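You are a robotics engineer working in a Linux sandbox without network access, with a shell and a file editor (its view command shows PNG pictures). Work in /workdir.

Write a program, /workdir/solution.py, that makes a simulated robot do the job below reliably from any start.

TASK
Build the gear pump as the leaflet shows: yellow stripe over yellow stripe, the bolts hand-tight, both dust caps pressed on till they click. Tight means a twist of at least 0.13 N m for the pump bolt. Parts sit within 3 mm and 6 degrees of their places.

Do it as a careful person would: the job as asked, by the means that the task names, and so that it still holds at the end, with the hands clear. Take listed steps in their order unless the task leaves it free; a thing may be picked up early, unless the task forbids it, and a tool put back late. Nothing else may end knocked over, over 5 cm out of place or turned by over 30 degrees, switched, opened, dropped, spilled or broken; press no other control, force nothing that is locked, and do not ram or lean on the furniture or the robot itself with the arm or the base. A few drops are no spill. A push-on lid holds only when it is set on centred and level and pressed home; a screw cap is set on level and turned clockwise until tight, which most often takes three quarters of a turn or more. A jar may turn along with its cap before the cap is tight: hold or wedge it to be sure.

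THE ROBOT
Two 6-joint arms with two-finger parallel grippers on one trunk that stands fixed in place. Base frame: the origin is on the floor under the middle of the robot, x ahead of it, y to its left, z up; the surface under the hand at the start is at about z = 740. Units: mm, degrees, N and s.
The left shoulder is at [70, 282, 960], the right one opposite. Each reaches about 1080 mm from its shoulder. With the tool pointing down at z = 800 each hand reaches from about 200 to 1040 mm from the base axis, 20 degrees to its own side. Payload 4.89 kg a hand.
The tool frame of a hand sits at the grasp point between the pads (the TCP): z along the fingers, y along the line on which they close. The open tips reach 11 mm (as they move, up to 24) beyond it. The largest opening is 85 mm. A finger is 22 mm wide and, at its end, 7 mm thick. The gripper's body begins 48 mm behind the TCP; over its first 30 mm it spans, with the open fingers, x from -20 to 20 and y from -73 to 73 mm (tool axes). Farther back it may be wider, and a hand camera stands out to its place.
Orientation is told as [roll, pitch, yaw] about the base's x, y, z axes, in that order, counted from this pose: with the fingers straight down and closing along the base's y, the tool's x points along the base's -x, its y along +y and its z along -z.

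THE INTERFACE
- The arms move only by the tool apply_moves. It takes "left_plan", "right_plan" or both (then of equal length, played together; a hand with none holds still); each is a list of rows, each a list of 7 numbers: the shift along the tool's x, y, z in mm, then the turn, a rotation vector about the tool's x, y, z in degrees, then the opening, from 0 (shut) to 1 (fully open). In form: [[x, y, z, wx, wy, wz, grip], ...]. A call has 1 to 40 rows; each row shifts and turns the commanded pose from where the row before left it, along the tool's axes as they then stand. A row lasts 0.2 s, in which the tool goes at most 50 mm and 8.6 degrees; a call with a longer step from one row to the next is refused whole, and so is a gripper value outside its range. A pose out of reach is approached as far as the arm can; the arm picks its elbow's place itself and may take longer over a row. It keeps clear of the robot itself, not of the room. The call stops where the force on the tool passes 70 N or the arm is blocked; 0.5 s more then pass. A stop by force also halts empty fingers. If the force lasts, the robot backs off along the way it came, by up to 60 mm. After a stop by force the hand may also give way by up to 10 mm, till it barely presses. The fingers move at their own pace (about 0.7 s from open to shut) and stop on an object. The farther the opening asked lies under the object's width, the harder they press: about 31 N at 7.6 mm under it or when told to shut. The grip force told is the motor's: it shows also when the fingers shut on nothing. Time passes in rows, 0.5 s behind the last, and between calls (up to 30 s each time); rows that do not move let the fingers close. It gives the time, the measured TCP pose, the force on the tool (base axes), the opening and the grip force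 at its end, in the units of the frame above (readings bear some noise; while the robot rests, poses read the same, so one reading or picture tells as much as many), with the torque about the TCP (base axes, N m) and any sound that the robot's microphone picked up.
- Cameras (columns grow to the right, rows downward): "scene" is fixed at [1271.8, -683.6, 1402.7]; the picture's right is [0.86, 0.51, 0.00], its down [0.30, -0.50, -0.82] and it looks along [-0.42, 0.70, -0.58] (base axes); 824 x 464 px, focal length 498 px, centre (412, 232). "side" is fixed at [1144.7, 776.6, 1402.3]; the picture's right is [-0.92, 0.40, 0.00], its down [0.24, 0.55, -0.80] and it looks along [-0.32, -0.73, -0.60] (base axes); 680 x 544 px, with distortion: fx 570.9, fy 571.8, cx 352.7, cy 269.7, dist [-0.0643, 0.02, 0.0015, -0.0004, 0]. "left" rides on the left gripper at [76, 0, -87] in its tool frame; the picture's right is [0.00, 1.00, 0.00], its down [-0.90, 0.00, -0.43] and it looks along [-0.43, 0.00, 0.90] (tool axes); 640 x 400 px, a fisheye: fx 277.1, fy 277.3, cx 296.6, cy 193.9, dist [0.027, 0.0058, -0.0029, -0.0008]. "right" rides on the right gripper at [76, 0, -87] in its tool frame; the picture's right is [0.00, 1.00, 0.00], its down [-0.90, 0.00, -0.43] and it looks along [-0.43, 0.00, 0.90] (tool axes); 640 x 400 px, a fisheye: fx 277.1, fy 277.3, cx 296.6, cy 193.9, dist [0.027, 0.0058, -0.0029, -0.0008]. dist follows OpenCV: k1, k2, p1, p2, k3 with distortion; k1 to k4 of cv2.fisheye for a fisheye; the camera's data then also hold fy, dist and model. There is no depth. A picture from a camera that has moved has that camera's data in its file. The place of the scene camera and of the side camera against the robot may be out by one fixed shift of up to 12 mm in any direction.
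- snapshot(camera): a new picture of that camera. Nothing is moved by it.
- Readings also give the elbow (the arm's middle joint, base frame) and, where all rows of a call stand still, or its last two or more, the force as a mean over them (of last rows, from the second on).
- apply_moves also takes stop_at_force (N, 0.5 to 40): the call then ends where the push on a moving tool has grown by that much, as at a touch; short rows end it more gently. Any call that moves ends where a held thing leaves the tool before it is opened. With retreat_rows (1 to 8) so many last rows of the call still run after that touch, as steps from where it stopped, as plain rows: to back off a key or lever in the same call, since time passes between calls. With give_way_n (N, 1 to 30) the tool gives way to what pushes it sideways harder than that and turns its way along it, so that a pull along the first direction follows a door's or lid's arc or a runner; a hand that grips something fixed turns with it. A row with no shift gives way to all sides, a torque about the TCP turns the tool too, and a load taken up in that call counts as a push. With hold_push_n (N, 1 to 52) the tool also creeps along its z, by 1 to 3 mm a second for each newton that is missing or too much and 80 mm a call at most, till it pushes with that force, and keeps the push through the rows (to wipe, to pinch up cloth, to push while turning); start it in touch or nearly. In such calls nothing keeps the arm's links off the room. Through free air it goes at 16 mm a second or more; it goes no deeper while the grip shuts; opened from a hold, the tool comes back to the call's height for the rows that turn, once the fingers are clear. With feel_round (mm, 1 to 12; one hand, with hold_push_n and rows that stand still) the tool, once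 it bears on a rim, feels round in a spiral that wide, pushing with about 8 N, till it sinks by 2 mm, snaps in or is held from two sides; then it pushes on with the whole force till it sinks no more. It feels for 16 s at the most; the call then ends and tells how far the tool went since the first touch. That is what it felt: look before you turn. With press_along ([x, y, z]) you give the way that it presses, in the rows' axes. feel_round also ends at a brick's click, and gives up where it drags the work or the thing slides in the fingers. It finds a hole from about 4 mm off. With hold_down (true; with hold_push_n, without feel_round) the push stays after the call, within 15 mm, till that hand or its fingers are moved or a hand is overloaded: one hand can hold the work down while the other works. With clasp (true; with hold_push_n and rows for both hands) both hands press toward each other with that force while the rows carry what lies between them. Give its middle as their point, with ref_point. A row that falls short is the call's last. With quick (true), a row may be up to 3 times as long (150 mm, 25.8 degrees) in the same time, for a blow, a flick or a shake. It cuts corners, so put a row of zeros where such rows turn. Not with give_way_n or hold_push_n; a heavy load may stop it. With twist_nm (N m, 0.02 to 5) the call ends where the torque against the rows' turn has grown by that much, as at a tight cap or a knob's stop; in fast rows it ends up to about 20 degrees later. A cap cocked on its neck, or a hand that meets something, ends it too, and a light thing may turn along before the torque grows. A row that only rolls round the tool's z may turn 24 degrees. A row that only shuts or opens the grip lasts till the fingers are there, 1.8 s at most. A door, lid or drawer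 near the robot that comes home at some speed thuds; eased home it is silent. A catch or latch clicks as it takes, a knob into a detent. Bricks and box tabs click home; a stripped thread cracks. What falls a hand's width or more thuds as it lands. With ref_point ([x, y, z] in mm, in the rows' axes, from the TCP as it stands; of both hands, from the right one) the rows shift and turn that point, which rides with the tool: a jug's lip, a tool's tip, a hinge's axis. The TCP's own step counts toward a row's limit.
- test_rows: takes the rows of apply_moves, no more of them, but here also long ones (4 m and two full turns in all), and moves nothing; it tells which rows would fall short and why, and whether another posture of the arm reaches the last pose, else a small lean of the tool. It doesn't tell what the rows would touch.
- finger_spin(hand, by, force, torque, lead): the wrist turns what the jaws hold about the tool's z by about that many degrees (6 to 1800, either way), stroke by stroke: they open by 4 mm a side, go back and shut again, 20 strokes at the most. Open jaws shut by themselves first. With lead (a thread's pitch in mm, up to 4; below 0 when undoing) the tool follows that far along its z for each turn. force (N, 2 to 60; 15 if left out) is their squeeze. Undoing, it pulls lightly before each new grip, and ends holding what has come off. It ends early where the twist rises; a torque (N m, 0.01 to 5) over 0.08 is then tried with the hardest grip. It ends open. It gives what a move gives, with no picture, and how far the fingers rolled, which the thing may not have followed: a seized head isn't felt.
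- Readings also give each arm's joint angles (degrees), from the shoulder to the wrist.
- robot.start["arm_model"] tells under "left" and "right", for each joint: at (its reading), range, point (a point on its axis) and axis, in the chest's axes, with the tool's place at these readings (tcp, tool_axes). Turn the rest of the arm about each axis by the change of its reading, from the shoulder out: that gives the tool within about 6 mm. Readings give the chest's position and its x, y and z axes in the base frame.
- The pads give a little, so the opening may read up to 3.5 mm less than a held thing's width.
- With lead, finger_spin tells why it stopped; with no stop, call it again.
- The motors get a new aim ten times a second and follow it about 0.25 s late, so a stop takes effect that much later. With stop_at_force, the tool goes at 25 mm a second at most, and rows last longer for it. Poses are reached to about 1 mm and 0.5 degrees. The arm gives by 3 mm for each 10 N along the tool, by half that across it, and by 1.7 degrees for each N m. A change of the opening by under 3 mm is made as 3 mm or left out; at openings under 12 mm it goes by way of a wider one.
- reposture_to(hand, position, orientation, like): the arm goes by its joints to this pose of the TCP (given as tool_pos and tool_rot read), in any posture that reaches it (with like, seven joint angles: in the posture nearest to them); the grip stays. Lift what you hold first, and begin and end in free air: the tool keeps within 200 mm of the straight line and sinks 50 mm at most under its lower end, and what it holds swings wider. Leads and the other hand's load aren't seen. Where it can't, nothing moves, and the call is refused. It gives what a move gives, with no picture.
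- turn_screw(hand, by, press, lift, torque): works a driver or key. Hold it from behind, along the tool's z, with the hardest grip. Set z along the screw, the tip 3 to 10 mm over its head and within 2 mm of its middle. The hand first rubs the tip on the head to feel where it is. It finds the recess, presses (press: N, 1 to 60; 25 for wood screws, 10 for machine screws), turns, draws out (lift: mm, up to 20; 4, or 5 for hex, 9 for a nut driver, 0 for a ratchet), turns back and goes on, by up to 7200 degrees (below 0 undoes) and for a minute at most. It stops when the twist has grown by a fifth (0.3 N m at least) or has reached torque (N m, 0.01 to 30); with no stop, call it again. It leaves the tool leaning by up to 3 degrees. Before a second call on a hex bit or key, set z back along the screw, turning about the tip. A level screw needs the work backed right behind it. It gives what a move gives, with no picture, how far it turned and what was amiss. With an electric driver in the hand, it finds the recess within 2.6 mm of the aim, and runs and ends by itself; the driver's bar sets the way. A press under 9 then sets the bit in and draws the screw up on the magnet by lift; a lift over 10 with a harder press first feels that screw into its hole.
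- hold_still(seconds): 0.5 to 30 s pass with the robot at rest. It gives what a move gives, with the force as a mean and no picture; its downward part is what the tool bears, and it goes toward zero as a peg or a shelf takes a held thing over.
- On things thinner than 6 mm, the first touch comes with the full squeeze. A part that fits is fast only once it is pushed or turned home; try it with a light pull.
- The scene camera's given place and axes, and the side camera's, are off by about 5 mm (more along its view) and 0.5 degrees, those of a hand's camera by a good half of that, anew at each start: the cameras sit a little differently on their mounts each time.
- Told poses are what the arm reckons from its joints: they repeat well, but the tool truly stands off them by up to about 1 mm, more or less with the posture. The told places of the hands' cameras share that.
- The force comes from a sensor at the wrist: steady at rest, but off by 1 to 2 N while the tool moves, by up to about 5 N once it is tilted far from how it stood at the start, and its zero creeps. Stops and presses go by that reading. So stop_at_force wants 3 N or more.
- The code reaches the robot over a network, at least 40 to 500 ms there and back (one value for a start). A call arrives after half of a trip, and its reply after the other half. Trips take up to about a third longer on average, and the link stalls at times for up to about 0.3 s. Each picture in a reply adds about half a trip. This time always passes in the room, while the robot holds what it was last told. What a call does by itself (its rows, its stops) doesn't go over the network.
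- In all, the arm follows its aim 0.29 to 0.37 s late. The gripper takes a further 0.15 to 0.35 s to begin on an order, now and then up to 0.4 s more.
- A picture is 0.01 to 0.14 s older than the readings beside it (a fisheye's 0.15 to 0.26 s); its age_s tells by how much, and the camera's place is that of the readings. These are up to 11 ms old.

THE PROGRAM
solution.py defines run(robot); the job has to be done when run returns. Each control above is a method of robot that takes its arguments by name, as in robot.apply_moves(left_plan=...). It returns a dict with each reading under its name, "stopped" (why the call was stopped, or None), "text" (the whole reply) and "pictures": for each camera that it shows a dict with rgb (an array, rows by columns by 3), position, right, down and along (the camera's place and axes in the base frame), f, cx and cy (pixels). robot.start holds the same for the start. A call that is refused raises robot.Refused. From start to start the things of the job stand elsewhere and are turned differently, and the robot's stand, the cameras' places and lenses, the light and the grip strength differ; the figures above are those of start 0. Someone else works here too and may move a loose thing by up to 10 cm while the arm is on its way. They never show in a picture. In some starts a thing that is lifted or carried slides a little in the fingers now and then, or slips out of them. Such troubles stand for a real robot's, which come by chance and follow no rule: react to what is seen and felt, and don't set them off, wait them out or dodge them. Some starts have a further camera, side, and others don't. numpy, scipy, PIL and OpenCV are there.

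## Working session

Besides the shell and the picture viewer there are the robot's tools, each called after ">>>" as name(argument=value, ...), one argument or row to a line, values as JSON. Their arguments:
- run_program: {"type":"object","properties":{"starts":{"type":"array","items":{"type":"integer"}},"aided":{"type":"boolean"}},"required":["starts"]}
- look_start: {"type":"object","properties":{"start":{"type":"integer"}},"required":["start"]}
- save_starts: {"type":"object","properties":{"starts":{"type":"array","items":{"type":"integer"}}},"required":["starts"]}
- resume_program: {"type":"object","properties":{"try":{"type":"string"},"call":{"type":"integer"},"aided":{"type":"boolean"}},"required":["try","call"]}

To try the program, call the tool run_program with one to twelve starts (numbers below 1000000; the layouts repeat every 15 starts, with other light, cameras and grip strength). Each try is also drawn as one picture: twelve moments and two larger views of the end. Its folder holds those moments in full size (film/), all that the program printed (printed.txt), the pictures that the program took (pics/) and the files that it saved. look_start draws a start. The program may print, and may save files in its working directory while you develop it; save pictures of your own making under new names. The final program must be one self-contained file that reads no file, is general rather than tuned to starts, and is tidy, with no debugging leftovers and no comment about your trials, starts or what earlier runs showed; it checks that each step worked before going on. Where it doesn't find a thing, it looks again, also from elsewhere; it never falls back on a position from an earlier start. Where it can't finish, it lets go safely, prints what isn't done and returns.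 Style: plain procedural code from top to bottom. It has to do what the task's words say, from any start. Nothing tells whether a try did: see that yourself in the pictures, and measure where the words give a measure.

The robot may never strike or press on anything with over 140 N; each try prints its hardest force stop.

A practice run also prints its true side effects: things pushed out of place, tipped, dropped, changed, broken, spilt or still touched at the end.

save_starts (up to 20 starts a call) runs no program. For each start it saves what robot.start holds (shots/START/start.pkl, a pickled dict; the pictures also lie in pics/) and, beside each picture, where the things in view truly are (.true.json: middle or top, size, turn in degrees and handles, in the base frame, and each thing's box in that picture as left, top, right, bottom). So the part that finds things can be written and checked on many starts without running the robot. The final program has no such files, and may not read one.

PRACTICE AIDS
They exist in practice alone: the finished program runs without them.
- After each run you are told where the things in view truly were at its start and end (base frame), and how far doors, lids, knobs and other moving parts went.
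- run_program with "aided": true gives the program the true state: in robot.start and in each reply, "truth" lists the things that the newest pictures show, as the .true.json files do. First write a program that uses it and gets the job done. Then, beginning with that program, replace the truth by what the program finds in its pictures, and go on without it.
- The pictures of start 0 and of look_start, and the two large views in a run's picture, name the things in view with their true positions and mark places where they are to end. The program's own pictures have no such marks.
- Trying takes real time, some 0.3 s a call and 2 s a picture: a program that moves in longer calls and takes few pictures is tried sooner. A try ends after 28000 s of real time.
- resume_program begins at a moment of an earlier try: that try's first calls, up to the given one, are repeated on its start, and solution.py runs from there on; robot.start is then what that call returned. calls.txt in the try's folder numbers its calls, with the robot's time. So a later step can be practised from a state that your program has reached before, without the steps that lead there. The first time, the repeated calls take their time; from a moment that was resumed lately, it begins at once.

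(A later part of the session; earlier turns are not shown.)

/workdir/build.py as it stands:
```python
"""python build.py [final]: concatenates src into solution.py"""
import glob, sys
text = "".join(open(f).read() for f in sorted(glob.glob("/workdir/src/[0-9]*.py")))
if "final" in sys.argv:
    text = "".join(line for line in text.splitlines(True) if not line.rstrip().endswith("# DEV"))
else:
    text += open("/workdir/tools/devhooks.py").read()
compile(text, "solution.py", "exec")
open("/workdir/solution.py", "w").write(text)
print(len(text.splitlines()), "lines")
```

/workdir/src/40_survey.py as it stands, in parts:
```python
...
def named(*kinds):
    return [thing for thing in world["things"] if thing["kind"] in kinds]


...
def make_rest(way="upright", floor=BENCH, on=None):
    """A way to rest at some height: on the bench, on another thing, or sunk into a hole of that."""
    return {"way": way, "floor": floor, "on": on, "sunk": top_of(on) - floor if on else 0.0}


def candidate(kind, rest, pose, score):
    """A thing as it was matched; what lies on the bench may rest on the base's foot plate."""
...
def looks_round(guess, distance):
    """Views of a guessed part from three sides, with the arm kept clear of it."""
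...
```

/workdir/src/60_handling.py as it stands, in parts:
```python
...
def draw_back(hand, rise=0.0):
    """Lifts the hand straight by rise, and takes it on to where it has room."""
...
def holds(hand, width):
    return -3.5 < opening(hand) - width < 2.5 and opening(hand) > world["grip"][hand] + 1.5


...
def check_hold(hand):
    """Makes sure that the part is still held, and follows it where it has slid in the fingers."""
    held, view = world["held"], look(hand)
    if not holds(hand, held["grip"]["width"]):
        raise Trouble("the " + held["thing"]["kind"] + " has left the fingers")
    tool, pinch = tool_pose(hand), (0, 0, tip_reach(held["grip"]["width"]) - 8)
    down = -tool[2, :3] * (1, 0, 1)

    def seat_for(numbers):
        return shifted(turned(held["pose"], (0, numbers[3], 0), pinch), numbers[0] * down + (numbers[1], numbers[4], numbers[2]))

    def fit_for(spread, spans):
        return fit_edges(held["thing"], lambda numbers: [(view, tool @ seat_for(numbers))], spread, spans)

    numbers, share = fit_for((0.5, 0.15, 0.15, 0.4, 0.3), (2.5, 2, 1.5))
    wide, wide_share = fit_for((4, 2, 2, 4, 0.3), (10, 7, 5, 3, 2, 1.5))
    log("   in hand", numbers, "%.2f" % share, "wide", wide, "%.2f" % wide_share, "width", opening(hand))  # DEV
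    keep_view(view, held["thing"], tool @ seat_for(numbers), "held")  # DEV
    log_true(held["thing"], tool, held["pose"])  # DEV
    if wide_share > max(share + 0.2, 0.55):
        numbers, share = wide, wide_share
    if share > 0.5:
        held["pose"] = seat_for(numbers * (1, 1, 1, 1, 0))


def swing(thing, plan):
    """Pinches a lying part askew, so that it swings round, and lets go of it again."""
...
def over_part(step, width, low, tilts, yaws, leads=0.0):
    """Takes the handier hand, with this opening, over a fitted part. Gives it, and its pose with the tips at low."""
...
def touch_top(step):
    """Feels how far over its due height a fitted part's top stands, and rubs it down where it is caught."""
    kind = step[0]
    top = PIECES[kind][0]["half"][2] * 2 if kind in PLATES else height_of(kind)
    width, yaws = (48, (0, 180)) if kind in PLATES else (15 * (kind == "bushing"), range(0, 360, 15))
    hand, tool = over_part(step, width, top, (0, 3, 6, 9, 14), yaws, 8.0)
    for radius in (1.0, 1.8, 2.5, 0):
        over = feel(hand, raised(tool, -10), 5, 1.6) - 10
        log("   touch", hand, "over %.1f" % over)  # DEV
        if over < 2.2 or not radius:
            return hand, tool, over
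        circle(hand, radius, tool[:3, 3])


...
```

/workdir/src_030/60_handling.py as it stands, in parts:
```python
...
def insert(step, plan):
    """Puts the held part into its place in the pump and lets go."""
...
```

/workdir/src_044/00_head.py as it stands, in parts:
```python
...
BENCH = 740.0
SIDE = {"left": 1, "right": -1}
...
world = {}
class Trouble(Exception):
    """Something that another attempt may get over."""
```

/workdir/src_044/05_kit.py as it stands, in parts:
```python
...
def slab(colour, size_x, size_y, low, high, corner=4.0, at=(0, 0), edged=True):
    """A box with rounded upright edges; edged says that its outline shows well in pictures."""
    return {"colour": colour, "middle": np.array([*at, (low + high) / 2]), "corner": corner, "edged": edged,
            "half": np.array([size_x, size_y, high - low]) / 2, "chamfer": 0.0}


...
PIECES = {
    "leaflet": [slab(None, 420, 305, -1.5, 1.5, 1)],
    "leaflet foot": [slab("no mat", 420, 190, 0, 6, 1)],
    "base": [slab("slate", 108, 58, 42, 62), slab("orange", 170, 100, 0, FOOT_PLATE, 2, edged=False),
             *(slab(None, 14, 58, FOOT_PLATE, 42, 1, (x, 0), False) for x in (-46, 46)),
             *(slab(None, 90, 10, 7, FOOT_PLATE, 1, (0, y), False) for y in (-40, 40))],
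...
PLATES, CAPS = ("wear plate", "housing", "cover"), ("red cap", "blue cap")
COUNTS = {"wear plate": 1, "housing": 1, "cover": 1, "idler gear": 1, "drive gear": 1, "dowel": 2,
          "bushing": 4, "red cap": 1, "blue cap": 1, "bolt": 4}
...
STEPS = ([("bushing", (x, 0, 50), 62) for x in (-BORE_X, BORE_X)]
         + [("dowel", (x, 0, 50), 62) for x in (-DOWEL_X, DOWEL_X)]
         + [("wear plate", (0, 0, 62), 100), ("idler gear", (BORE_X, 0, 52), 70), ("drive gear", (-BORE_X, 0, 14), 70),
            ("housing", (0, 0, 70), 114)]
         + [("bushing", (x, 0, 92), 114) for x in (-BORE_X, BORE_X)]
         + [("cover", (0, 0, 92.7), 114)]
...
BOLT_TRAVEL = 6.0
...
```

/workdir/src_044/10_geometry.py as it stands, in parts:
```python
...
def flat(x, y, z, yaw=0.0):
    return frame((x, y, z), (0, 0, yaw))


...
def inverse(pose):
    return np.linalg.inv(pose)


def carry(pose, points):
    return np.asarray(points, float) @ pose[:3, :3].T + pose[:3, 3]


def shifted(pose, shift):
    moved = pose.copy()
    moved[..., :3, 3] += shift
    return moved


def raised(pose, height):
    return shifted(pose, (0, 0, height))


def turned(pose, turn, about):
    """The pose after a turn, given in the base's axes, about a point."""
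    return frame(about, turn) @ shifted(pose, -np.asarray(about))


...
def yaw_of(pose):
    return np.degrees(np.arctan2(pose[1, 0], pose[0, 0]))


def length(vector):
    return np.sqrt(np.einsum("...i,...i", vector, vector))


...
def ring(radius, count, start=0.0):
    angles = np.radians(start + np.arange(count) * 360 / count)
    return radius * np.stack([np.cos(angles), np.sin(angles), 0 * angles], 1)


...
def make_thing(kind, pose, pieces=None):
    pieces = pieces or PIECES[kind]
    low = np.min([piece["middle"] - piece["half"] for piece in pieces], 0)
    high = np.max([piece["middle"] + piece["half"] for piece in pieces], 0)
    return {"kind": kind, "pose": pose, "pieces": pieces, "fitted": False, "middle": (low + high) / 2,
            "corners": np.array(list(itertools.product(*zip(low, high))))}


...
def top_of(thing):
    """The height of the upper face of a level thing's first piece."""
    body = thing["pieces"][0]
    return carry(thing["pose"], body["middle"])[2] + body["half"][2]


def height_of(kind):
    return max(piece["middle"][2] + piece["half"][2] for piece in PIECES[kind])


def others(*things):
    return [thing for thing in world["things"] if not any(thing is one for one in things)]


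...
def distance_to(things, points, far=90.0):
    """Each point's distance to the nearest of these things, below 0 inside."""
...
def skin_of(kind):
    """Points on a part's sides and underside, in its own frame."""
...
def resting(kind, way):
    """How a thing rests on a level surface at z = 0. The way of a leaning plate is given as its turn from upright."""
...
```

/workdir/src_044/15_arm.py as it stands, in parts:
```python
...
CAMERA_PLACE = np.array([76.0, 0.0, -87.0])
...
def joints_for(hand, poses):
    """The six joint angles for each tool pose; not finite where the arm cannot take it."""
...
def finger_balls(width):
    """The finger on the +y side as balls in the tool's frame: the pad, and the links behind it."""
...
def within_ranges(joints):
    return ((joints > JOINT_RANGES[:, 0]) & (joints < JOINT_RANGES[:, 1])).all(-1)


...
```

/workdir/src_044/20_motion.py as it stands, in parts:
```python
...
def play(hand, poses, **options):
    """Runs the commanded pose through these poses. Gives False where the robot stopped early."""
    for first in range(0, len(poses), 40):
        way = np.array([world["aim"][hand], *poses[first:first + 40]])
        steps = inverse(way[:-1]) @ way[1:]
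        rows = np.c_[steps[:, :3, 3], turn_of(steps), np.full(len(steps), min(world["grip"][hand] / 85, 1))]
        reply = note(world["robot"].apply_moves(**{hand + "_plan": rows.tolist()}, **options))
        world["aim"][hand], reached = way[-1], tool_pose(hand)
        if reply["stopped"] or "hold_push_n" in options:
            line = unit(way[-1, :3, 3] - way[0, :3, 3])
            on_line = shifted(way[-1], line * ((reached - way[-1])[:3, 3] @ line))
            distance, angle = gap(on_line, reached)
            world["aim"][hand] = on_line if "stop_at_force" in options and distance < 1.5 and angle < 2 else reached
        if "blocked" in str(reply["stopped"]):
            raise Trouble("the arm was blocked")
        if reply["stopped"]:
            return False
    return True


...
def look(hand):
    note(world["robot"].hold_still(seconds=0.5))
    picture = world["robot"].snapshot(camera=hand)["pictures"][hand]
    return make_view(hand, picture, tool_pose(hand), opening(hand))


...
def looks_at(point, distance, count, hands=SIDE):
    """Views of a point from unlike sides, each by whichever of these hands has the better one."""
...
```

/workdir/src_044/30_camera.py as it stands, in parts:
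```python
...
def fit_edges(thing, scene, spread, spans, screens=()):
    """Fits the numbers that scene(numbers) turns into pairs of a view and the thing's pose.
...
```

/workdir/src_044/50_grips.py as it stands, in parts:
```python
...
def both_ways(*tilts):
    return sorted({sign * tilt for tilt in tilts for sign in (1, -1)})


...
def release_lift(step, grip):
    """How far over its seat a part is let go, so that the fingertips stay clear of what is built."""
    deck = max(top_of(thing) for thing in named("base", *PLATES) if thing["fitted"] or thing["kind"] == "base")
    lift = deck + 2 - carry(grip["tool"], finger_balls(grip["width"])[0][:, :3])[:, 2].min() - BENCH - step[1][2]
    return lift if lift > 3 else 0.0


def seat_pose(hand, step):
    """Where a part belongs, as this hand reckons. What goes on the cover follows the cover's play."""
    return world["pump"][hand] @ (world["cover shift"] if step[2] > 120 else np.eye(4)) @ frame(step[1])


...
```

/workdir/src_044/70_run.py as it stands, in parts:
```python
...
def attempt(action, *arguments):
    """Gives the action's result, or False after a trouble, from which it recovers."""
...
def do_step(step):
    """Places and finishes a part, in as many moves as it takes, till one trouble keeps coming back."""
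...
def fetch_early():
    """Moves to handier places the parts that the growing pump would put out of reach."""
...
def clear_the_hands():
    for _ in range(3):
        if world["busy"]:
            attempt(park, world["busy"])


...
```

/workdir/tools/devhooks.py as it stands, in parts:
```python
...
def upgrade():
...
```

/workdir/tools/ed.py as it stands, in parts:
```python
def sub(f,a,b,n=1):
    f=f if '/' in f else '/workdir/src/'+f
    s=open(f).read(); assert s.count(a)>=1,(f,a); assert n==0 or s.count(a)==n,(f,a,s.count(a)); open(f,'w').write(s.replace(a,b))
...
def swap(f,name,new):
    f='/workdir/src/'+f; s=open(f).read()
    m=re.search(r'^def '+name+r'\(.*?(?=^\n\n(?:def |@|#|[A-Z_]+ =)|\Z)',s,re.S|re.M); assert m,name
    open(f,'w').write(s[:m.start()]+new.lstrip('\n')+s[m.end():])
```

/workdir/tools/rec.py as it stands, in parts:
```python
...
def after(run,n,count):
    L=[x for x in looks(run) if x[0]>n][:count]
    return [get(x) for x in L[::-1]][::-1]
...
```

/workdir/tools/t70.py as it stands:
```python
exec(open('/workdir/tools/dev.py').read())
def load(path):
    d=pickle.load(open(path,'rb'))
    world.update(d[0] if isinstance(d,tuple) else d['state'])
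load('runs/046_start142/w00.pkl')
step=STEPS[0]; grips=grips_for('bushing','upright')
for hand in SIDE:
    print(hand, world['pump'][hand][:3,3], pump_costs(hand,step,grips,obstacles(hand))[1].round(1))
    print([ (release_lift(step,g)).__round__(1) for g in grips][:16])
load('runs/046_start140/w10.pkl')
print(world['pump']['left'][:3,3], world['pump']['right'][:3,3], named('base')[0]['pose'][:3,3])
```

```bash
cd /workdir && python - <<'E'
import sys; sys.path.insert(0,'tools')
from ed import *
swap('src/20_motion.py','obstacles','''def as_reckoned(hand, thing):
    """The two hands reckon the pump's place a little differently. Gives a thing where this hand has to expect it."""
    if thing["fitted"]:
        tightened = thing["kind"] == "bolt" and thing["fitted"] not in world["steps"]
        return dict(thing, pose=raised(seat_pose(hand, thing["fitted"]), -BOLT_TRAVEL * tightened))
    if thing["kind"] == "base" and hand in world["pump"]:
        return dict(thing, pose=raised(world["pump"][hand], min(BENCH - world["pump"][hand][2, 3], 0)))
    return thing


def obstacles(hand, *spared):
    """What this hand has to keep clear of, the other arm's resting place included."""
    idle_arm = make_thing("arm", flat(400, -530 * SIDE[hand], 1060), [slab(None, 700, 300, 0, 450)])
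    return [as_reckoned(hand, thing) for thing in others(world["held"] and world["held"]["thing"], *spared)] + [idle_arm]
''')
sub('src/50_grips.py','''    deck = max(top_of(thing) for thing in named("base", *PLATES) if thing["fitted"] or thing["kind"] == "base")
    lift = deck + 2 - carry(grip["tool"], finger_balls(grip["width"])[0][:, :3])[:, 2].min() - BENCH - step[1][2]
''','''    deck = max([height_of("base")] + [plate["fitted"][1][2] + thickness_of(plate["kind"]) for plate in named(*PLATES) if plate["fitted"]])
    lift = deck + 2 - carry(grip["tool"], finger_balls(grip["width"])[0][:, :3])[:, 2].min() - step[1][2]
''')
sub('src/10_geometry.py','''def others(''','''def thickness_of(kind):
    return 2 * PIECES[kind][0]["half"][2]


def others(''')
sub('src/60_handling.py','''    top = PIECES[kind][0]["half"][2] * 2 if kind in PLATES else height_of(kind)
    width, yaws = (48, (0, 180))''','''    top = thickness_of(kind) if kind in PLATES else height_of(kind)
    width, yaws = (50, (0, 180))''')
sub('src/20_motion.py','''        if reply["stopped"]:
            return False
    return True''','''        if "left the tool" in str(reply["stopped"]) and world["held"]:
            raise Trouble("the " + world["held"]["thing"]["kind"] + " has left the fingers")
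        if reply["stopped"]:
            return False
    return True''')
sub('src/60_handling.py','''    def fit_for(spread, spans):
        return fit_edges(held["thing"], lambda numbers: [(view, tool @ seat_for(numbers))], spread, spans)

    numbers, share = fit_for((0.5, 0.15, 0.15, 0.4, 0.3), (2.5, 2, 1.5))
    wide, wide_share = fit_for((4, 2, 2, 4, 0.3), (10, 7, 5, 3, 2, 1.5))
''','''    def fit_for(aside, spread, spans):
        start = np.array([0, aside, 0, 0, 0])
        change, share = fit_edges(held["thing"], lambda change: [(view, tool @ seat_for(start + change))], spread, spans)
        return start + change, share

    numbers, share = fit_for(0, (0.5, 0.15, 0.15, 0.4, 0.3), (2.5, 2, 1.5))
    asides = both_ways(0, 10, 20, 30, 40) if kind in PLATES and share < 0.5 else [0]
    wide, wide_share = max((fit_for(aside, (4, 2, 2, 4, 0.3), (10, 7, 5, 3, 2, 1.5)) for aside in asides), key=lambda one: one[1])
''')
sub('src/60_handling.py','''    held, view = world["held"], look(hand)
    if not holds(hand, held["grip"]["width"]):
        raise Trouble("the " + held["thing"]["kind"] + " has left the fingers")
''','''    held, kind, view = world["held"], world["held"]["thing"]["kind"], look(hand)
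    if not holds(hand, held["grip"]["width"]):
        raise Trouble("the " + kind + " has left the fingers")
''')
sub('src/60_handling.py','''        held["pose"] = seat_for(numbers * (1, 1, 1, 1, 0))
''','''        held["pose"] = seat_for(numbers * (1, 1, 1, 1, 0))
        if length(numbers[:3]) > 16:
            raise Trouble("the " + kind + " has slid too far in the fingers")
''')
E
cat > tools/t73.py <<'E'
exec(open('/workdir/tools/rec.py').read())
for run,n in (('046_start135',392),('046_start141',489),('046_start135',436),('046_start135',314),('046_start132',378),('035_start99',420),('033_start64',883)):
    v=after(run,n-1,1)[0]; upgrade()
    import dev
    dev.look=lambda hand:v; dev.holds=lambda *a:True; dev.tool_pose=lambda hand:v['tool']; dev.opening=lambda hand:58
    dev.log_true=lambda *a:None
    p0=world['held']['pose'].copy(); t=time.time()
    try: dev.check_hold(v['hand'])
    except Exception as e: print(' ->',e)
    print(run,n,(world['held']['pose']-p0)[:3,3],'%.1fs'%(time.time()-t))
E
python tools/t73.py; python tools/t70.py | cut -c1-250
```

```text
   in hand [ 0.01  0.01  0.   -0.04 -0.01] 0.09 wide [ 2.59 -2.23 -0.14 -3.43  0.03] 0.18 width 58
046_start135 392 [0. 0. 0.] 0.0s
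   in hand [ 0.06  0.01  0.01 -0.04 -0.09] 0.12 wide [ 4.86 -0.61  1.07 -1.4   0.14] 0.20 width 58
046_start141 489 [0. 0. 0.] 0.0s
   in hand [ 0.09  0.04  0.02 -0.11  0.05] 0.13 wide [ 0.38 -0.22  0.02 -1.74  0.03] 0.14 width 58
046_start135 436 [0. 0. 0.] 0.0s
   in hand [ 0.13 -0.01  0.01 -0.03 -0.09] 0.19 wide [ 6.51 -0.78  1.44  1.56  0.3 ] 0.84 width 58
046_start135 314 [-4.21  0.    7.01] 0.0s
   in hand [ 0.24 -0.    0.02 -0.08  0.09] 0.45 wide [ 4.16  0.04  1.12 -0.69 -0.15] 0.86 width 58
046_start132 378 [-1.6   0.    4.94] 0.0s
   in hand [-0.01  0.01  0.01 -0.01  0.04] 0.13 wide [10.98 -1.9   1.98 -0.22  0.15] 0.92 width 58
035_start99 420 [-9.73  0.    9.67] 0.0s
   in hand [ 0.08 -0.03 -0.   -0.01  0.06] 0.23 wide [10.39 -0.13  2.72 -0.97  0.21] 0.80 width 58
033_start64 883 [-4.    0.   12.33] 0.0s
left [860.19 -99.82 741.21] [inf inf inf inf inf inf inf inf inf inf inf inf inf inf inf inf inf inf inf inf inf inf inf inf inf inf inf inf inf inf inf inf inf inf inf]
[np.float64(7.2), np.float64(7.2), np.float64(7.2), np.float64(7.2), np.float64(7.2), np.float64(7.2), np.float64(7.2), np.float64(7.2), np.float64(7.2), np.float64(7.2), np.float64(7.2), np.float64(7.2), np.float64(7.2), np.float64(7.2), np.float64(
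right [860.03 -99.82 738.87] [inf inf inf inf inf inf inf inf inf inf inf inf inf inf inf inf inf inf inf inf inf inf inf inf inf inf inf inf inf inf inf inf inf inf inf]
[np.float64(7.2), np.float64(7.2), np.float64(7.2), np.float64(7.2), np.float64(7.2), np.float64(7.2), np.float64(7.2), np.float64(7.2), np.float64(7.2), np.float64(7.2), np.float64(7.2), np.float64(7.2), np.float64(7.2), np.float64(7.2), np.float64(
[839.75  99.35 739.7 ] [841.22  99.72 739.27] [839.75  99.35 739.7 ]Traceback (most recent call last):
  File "<stdin>", line 3, in <module>
  File "/workdir/tools/ed.py", line 6, in swap
    f='/workdir/src/'+f; s=open(f).read()
                           ~~~~^^^
FileNotFoundError: [Errno 2] No such file or directory: '/workdir/src/src/20_motion.py'
```

```bash
cd /workdir && cat tools/ed.py; grep -n "ease_off\|tumbled = " src/*.py
```

```text
def sub(f,a,b,n=1):
    f=f if '/' in f else '/workdir/src/'+f
    s=open(f).read(); assert s.count(a)>=1,(f,a); assert n==0 or s.count(a)==n,(f,a,s.count(a)); open(f,'w').write(s.replace(a,b))
import re
def swap(f,name,new):
    f='/workdir/src/'+f; s=open(f).read()
    m=re.search(r'^def '+name+r'\(.*?(?=^\n\n(?:def |@|#|[A-Z_]+ =)|\Z)',s,re.S|re.M); assert m,name
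    open(f,'w').write(s[:m.start()]+new.lstrip('\n')+s[m.end():])
src/40_survey.py:335:    tumbled = thing["kind"] in PLATES and thing["way"] != "upright"
src/60_handling.py:63:def ease_off(hand):
src/60_handling.py:98:        ease_off(hand)
```

```bash
cd /workdir && python - <<'E'
import sys; sys.path.insert(0,'tools')
from ed import *
swap('20_motion.py','obstacles','''def as_reckoned(hand, thing):
    """The two hands reckon the pump's place a little differently. Gives a thing where this hand has to expect it."""
    if thing["fitted"]:
        tightened = thing["kind"] == "bolt" and thing["fitted"] not in world["steps"]
        return dict(thing, pose=raised(seat_pose(hand, thing["fitted"]), -BOLT_TRAVEL * tightened))
    if thing["kind"] == "base" and hand in world["pump"]:
        return dict(thing, pose=raised(world["pump"][hand], min(BENCH - world["pump"][hand][2, 3], 0)))
    return thing


def obstacles(hand, *spared):
    """What this hand has to keep clear of, the other arm's resting place included."""
    idle_arm = make_thing("arm", flat(400, -530 * SIDE[hand], 1060), [slab(None, 700, 300, 0, 450)])
    return [as_reckoned(hand, thing) for thing in others(world["held"] and world["held"]["thing"], *spared)] + [idle_arm]
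''')
sub('src/50_grips.py','''    deck = max(top_of(thing) for thing in named("base", *PLATES) if thing["fitted"] or thing["kind"] == "base")
    lift = deck + 2 - carry(grip["tool"], finger_balls(grip["width"])[0][:, :3])[:, 2].min() - BENCH - step[1][2]
''','''    deck = max([height_of("base")] + [plate["fitted"][1][2] + thickness_of(plate["kind"]) for plate in named(*PLATES) if plate["fitted"]])
    lift = deck + 2 - carry(grip["tool"], finger_balls(grip["width"])[0][:, :3])[:, 2].min() - step[1][2]
''')
sub('src/10_geometry.py','''def others(''','''def thickness_of(kind):
    return 2 * PIECES[kind][0]["half"][2]


def others(''')
sub('src/60_handling.py','''    top = PIECES[kind][0]["half"][2] * 2 if kind in PLATES else height_of(kind)
    width, yaws = (48, (0, 180))''','''    top = thickness_of(kind) if kind in PLATES else height_of(kind)
    width, yaws = (50, (0, 180))''')
sub('src/20_motion.py','''        if reply["stopped"]:
            return False
    return True''','''        if "left the tool" in str(reply["stopped"]) and world["held"]:
            raise Trouble("the " + world["held"]["thing"]["kind"] + " has left the fingers")
        if reply["stopped"]:
            return False
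    return True''')
sub('src/60_handling.py','''    def fit_for(spread, spans):
        return fit_edges(held["thing"], lambda numbers: [(view, tool @ seat_for(numbers))], spread, spans)

    numbers, share = fit_for((0.5, 0.15, 0.15, 0.4, 0.3), (2.5, 2, 1.5))
    wide, wide_share = fit_for((4, 2, 2, 4, 0.3), (10, 7, 5, 3, 2, 1.5))
''','''    def fit_for(aside, spread, spans):
        start = np.array([0, aside, 0, 0, 0])
        change, share = fit_edges(held["thing"], lambda change: [(view, tool @ seat_for(start + change))], spread, spans)
        return start + change, share

    numbers, share = fit_for(0, (0.5, 0.15, 0.15, 0.4, 0.3), (2.5, 2, 1.5))
    asides = both_ways(0, 10, 20, 30, 40) if kind in PLATES and share < 0.5 else [0]
    wide, wide_share = max((fit_for(aside, (4, 2, 2, 4, 0.3), (10, 7, 5, 3, 2, 1.5)) for aside in asides), key=lambda one: one[1])
''')
sub('src/60_handling.py','''    held, view = world["held"], look(hand)
    if not holds(hand, held["grip"]["width"]):
        raise Trouble("the " + held["thing"]["kind"] + " has left the fingers")
''','''    held, kind, view = world["held"], world["held"]["thing"]["kind"], look(hand)
    if not holds(hand, held["grip"]["width"]):
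        raise Trouble("the " + kind + " has left the fingers")
''')
sub('src/60_handling.py','''        held["pose"] = seat_for(numbers * (1, 1, 1, 1, 0))
''','''        held["pose"] = seat_for(numbers * (1, 1, 1, 1, 0))
        if length(numbers[:3]) > 16:
            raise Trouble("the " + kind + " has slid too far in the fingers")
''')
E
python tools/t73.py; python tools/t70.py | cut -c1-250
```

```text
   in hand [ 0.01  0.01  0.   -0.04 -0.01] 0.09 wide [  2.69 -29.59   0.87  -1.2    0.22] 0.84 width 58
 -> the cover has slid too far in the fingers
046_start135 392 [-30.91   0.     3.24] 0.3s
   in hand [ 0.06  0.01  0.01 -0.04 -0.09] 0.12 wide [  2.73 -27.49   1.62  -1.2    0.31] 0.82 width 58
 -> the cover has slid too far in the fingers
046_start141 489 [-28.78   0.     4.04] 0.3s
   in hand [ 0.09  0.04  0.02 -0.11  0.05] 0.13 wide [  4.5  -28.81   1.63   4.69   0.14] 0.83 width 58
 -> the cover has slid too far in the fingers
046_start135 436 [-28.85   0.     6.41] 0.3s
   in hand [ 0.13 -0.01  0.01 -0.03 -0.09] 0.19 wide [ 6.51 -0.78  1.44  1.56  0.3 ] 0.84 width 58
046_start135 314 [-4.21  0.    7.01] 0.2s
   in hand [ 0.24 -0.    0.02 -0.08  0.09] 0.45 wide [ 4.16  0.04  1.12 -0.69 -0.15] 0.86 width 58
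046_start132 378 [-1.6   0.    4.94] 0.3s
   in hand [-0.01  0.01  0.01 -0.01  0.04] 0.13 wide [ 5.42 -6.02  5.93  0.31  0.15] 0.93 width 58
035_start99 420 [-9.8   0.    9.82] 0.1s
   in hand [ 0.08 -0.03 -0.   -0.01  0.06] 0.23 wide [10.39 -0.13  2.72 -0.97  0.21] 0.80 width 58
033_start64 883 [-4.    0.   12.33] 0.2s
left [860.19 -99.82 741.21] [1.1 1.1 1.1 1.1 1.2 1.3 inf inf inf 1.  0.9 0.9 0.9 0.9 1.2 1.2 1.2 1.2 1.2 1.3 1.4 inf inf inf 1.1 1.  1.  1.  1.  1.2 inf inf inf inf inf]
[np.float64(6.0), np.float64(6.0), np.float64(6.0), np.float64(6.0), np.float64(6.0), np.float64(6.0), np.float64(6.0), np.float64(6.0), np.float64(6.0), np.float64(6.0), np.float64(6.0), np.float64(6.0), np.float64(6.0), np.float64(6.0), np.float64(
right [860.03 -99.82 738.87] [1.6 1.4 1.4 1.3 1.3 1.3 1.3 1.3 1.2 1.2 1.2 1.2 1.2 1.3 1.8 1.7 1.5 1.5 1.4 1.4 1.4 1.4 1.4 1.3 1.3 1.3 1.3 1.4 1.4 1.9 inf inf inf inf inf]
[np.float64(6.0), np.float64(6.0), np.float64(6.0), np.float64(6.0), np.float64(6.0), np.float64(6.0), np.float64(6.0), np.float64(6.0), np.float64(6.0), np.float64(6.0), np.float64(6.0), np.float64(6.0), np.float64(6.0), np.float64(6.0), np.float64(
[839.75  99.35 739.7 ] [841.22  99.72 739.27] [839.75  99.35 739.7 ]
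```

```bash
cd /workdir && python - <<'E'
import sys; sys.path.insert(0,'tools')
from ed import *
sub('src/60_handling.py','''    def seat_for(numbers):
        return shifted(turned(held["pose"], (0, numbers[3], 0), pinch), numbers[0] * down + (numbers[1], numbers[4], numbers[2]))
''','''    def slide_for(numbers):
        return numbers[0] * down + (numbers[1], numbers[4], numbers[2])

    def seat_for(numbers):
        return shifted(turned(held["pose"], (0, numbers[3], 0), pinch), slide_for(numbers))
''')
sub('src/60_handling.py','if length(numbers[:3]) > 16:','if length(slide_for(numbers)) > 17:')
E
cat > tools/dry.py <<'E'
"""dry run of the planner with perfect senses: dry.py SEED0 COUNT"""
import sys,os,traceback,io
os.environ['OMP_NUM_THREADS']=os.environ['OPENBLAS_NUM_THREADS']='1'
exec(open('/workdir/tools/dev.py').read())
S={}
def log(*a): S['log'].append(' '.join(str(x) for x in a))
def true_near(t): return ''
def log_trouble():
    tb=traceback.extract_tb(sys.exc_info()[2]); text=str(sys.exc_info()[1])+' @ '+'>'.join(f.name for f in tb[1:])
    if sys.exc_info()[0] is not Trouble: text+=' CRASH '+traceback.format_exc()
    log('TROUBLE',text)
    if 'left the fingers' not in text: S['troubles'].append((len(STEPS)-len(world['steps']),text))
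_print=print
def print(*a,**k): pass
def tool_pose(hand): return world['aim'][hand].copy()
def opening(hand):
    if world['held'] and hand==world['busy'] and not S.get('dropped'): return world['held']['grip']['width']
    return world['grip'][hand]
def holds(hand,width): return not S.get('dropped')
def force_on(hand): return np.zeros(3)
def look(hand): return {'eye':carry(world['aim'][hand],CAMERA_PLACE)}
def eye_of(view): return view['eye']
def fit_resting(thing,*a,**k): return thing['pose'],1.0
def check_hold(hand): pass
def press_home(*a): return True
def free_pose(thing,pose):
    pts=carry(pose,skin_of(thing['kind'])); low,high=world['bench']
    return distance_to(others(thing),pts).min()>0.3 and (pts[:,:2]>low+40).all() and (pts[:,:2]<high-40).all()
def scatter(thing,centre):
    kind=thing['kind']
    for i in range(400):
        way='upright' if kind in PLATES else 'lying' if kind in('dowel','bolt') or 'gear' in kind else R.choice(['lying','upright']+['upside down']*(kind in CAPS))
        xy=centre[:2]+R.normal(0,(15 if kind in PLATES else 35)+i/4,2)
        pose=candidate(kind,make_rest(way),flat(*xy,BENCH,R.uniform(0,360))@resting(kind,way),1)['pose']
        if free_pose(thing,raised(pose,0.5)): break
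    return dict(make_rest(str(way)),pose=pose)
def play(hand,poses,**o):
    caller=sys._getframe(1).f_code.co_name
    if caller=='travel' and world['held'] and R.uniform()<S['slip']:
        k=R.integers(len(poses)); world['aim'][hand]=poses[k]; S['dropped']=True
        t=world['held']['thing']; t['true']=scatter(t,carry(poses[k]@world['held']['pose'],t['middle']))
        log('SLIP',t['kind'],t['true']['way'],t['true']['pose'][:3,3])
        raise Trouble('the %s has left the fingers'%t['kind'])
    if caller in('travel','glide','draw_back') and not within_ranges(joints_for(hand,np.array(poses[-1:]))+0).all(): log('OUT OF RANGE',caller)
    world['aim'][hand]=poses[-1]; S['rows']+=len(poses)
    return True
def feel(hand,pose,push,step=3.0):
    caller=sys._getframe(1).f_code.co_name; left=0.0
    if caller=='touch_top': left=4.0 if S.pop('tight',0) else 10.0
    if caller=='drag' and push==4: left=7.0
    world['aim'][hand]=raised(pose,left); return left
def work_in(hand,goal,slack,beyond):
    world['aim'][hand]=goal@inverse(world['held']['pose']); return True
def tighten(step):
    hand,tool=over_part(step,29,height_of('bolt')-BOLT_TRAVEL-6,(0,2,4),range(0,360,15))
    world['aim'][hand]=tool; draw_back(hand,10); S['tight']=1; return True
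def follow_cover(thing):
    hand=world['busy']; looks_at(carry(seat_pose(hand,STEPS[10]),(0,0,28)),75,1,[hand])
    world['cover shift']=flat(*R.normal(0,.6,2),0,R.normal(0,.5)); return True
def spot(thing,view):
    if not thing['on'] and R.uniform()<S['someone']:
        for i in range(50):
            pose=shifted(thing['pose'],ring(R.uniform(30,100),1,R.uniform(0,360))[0])
            if all(free_pose(thing,thing['pose']*(1-s)+pose*s) for s in(.25,.5,.75,1)): thing['pose']=pose; log('SOMEONE',thing['kind'],pose[:3,3]); break
    elif not thing['on']: thing['pose']=shifted(thing['pose'],R.normal(0,.4,3)*(1,1,0))
    return True
def search_near(thing):
    S['dropped']=False
    world['things']=others(thing)
    try:
        looks_round(thing,200)
        thing.update(thing.pop('true',{}),confirmed=True)
        looks_round(thing,90)
    finally:
        thing.update(thing.pop('true',{}),confirmed=True); world['things'].append(thing)
    return thing
def search_everywhere(kind): return None
MAPS=sorted(glob.glob('/workdir/runs/04[46]_*/wmap.pkl')+glob.glob('/workdir/runs/04[7-9]_*/wmap.pkl'))
def one(seed):
    global R
    R=np.random.default_rng(seed); path=MAPS[seed%len(MAPS)] if not os.environ.get('MAP') else os.environ['MAP']
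    world.update(pickle.load(open(path,'rb'))[0]); world['reply']={'stopped':None}
    S.clear(); S.update(log=[],troubles=[],slip=0.06,someone=0.02,rows=0)
    if any(len(named(k))<n for k,n in COUNTS.items()): _print(seed,path[14:26],'incomplete map'); return
    p=world['pump']['left']; true=flat(round(p[0,3]/10)*10,round(p[1,3]/10)*10,BENCH,round(yaw_of(p)/90)*90)
    world['pump']={h:true@flat(*R.normal(0,.65,3),R.normal(0,.15)) for h in SIDE}; named('base')[0]['pose']=world['pump']['left']
    for t in world['things']:
        if t['kind'] not in('base','rail','leaflet','leaflet foot') and not t.get('on'): t['pose']=shifted(t['pose'],R.normal(0,.6,3)*(1,1,0))
    t0=time.process_time(); end='ok'
    try:
        fetch_early()
        while world['steps']:
            log('STEP',len(STEPS)-len(world['steps'])); n=len(S['log']); state=pickle.dumps({k:v for k,v in world.items()})
            do_step(world['steps'][0]); world['steps'].pop(0)
        if not any(attempt(put_leaflet_back) for _ in range(4)): raise Trouble('leaflet')
        clear_the_hands()
        if world['busy']: end='FAIL hands'
    except Exception as e:
        log_trouble(); end='FAIL %d %s'%(len(STEPS)-len(world['steps']),e)
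    plans=sum(l.startswith('  plan') for l in S['log']); slips=sum(l.startswith(('SLIP','SOMEONE')) for l in S['log'])
    _print(seed,path[14:26],end,'plans',plans,'events',slips,'cpu %.0f'%(time.process_time()-t0),sorted(set(S['troubles']))[:4],flush=True)
    open('/workdir/dry/%d.txt'%seed,'w').write(path+'\n'+'\n'.join(S['log'])); pickle.dump(dict(world),open('/workdir/dry/%d.pkl'%seed,'wb'))
os.makedirs('/workdir/dry',exist_ok=True)
if __name__=='__main__':
    for seed in range(int(sys.argv[1]),int(sys.argv[1])+int(sys.argv[2])): one(seed)
E
(timeout 280 python tools/dry.py 0 3 > /tmp/d0.txt 2>&1 &) ; timeout 280 python tools/dry.py 21 3; cat /tmp/d0.txt
```

```text
21 046_start140 ok plans 22 events 2 cpu 73 []
22 046_start141 ok plans 23 events 2 cpu 94 []
0 044_start119 ok plans 25 events 4 cpu 83 []
1 044_start120 ok plans 18 events 0 cpu 56 []
2 044_start121 ok plans 25 events 2 cpu 111 []
```

```bash
cd /workdir && python build.py
nohup nice -n 19 python tools/dry.py 100 60 > dry/a.out 2>&1 &
nohup nice -n 19 python tools/dry.py 200 60 > dry/b.out 2>&1 &
```

```text
2506 lines
```

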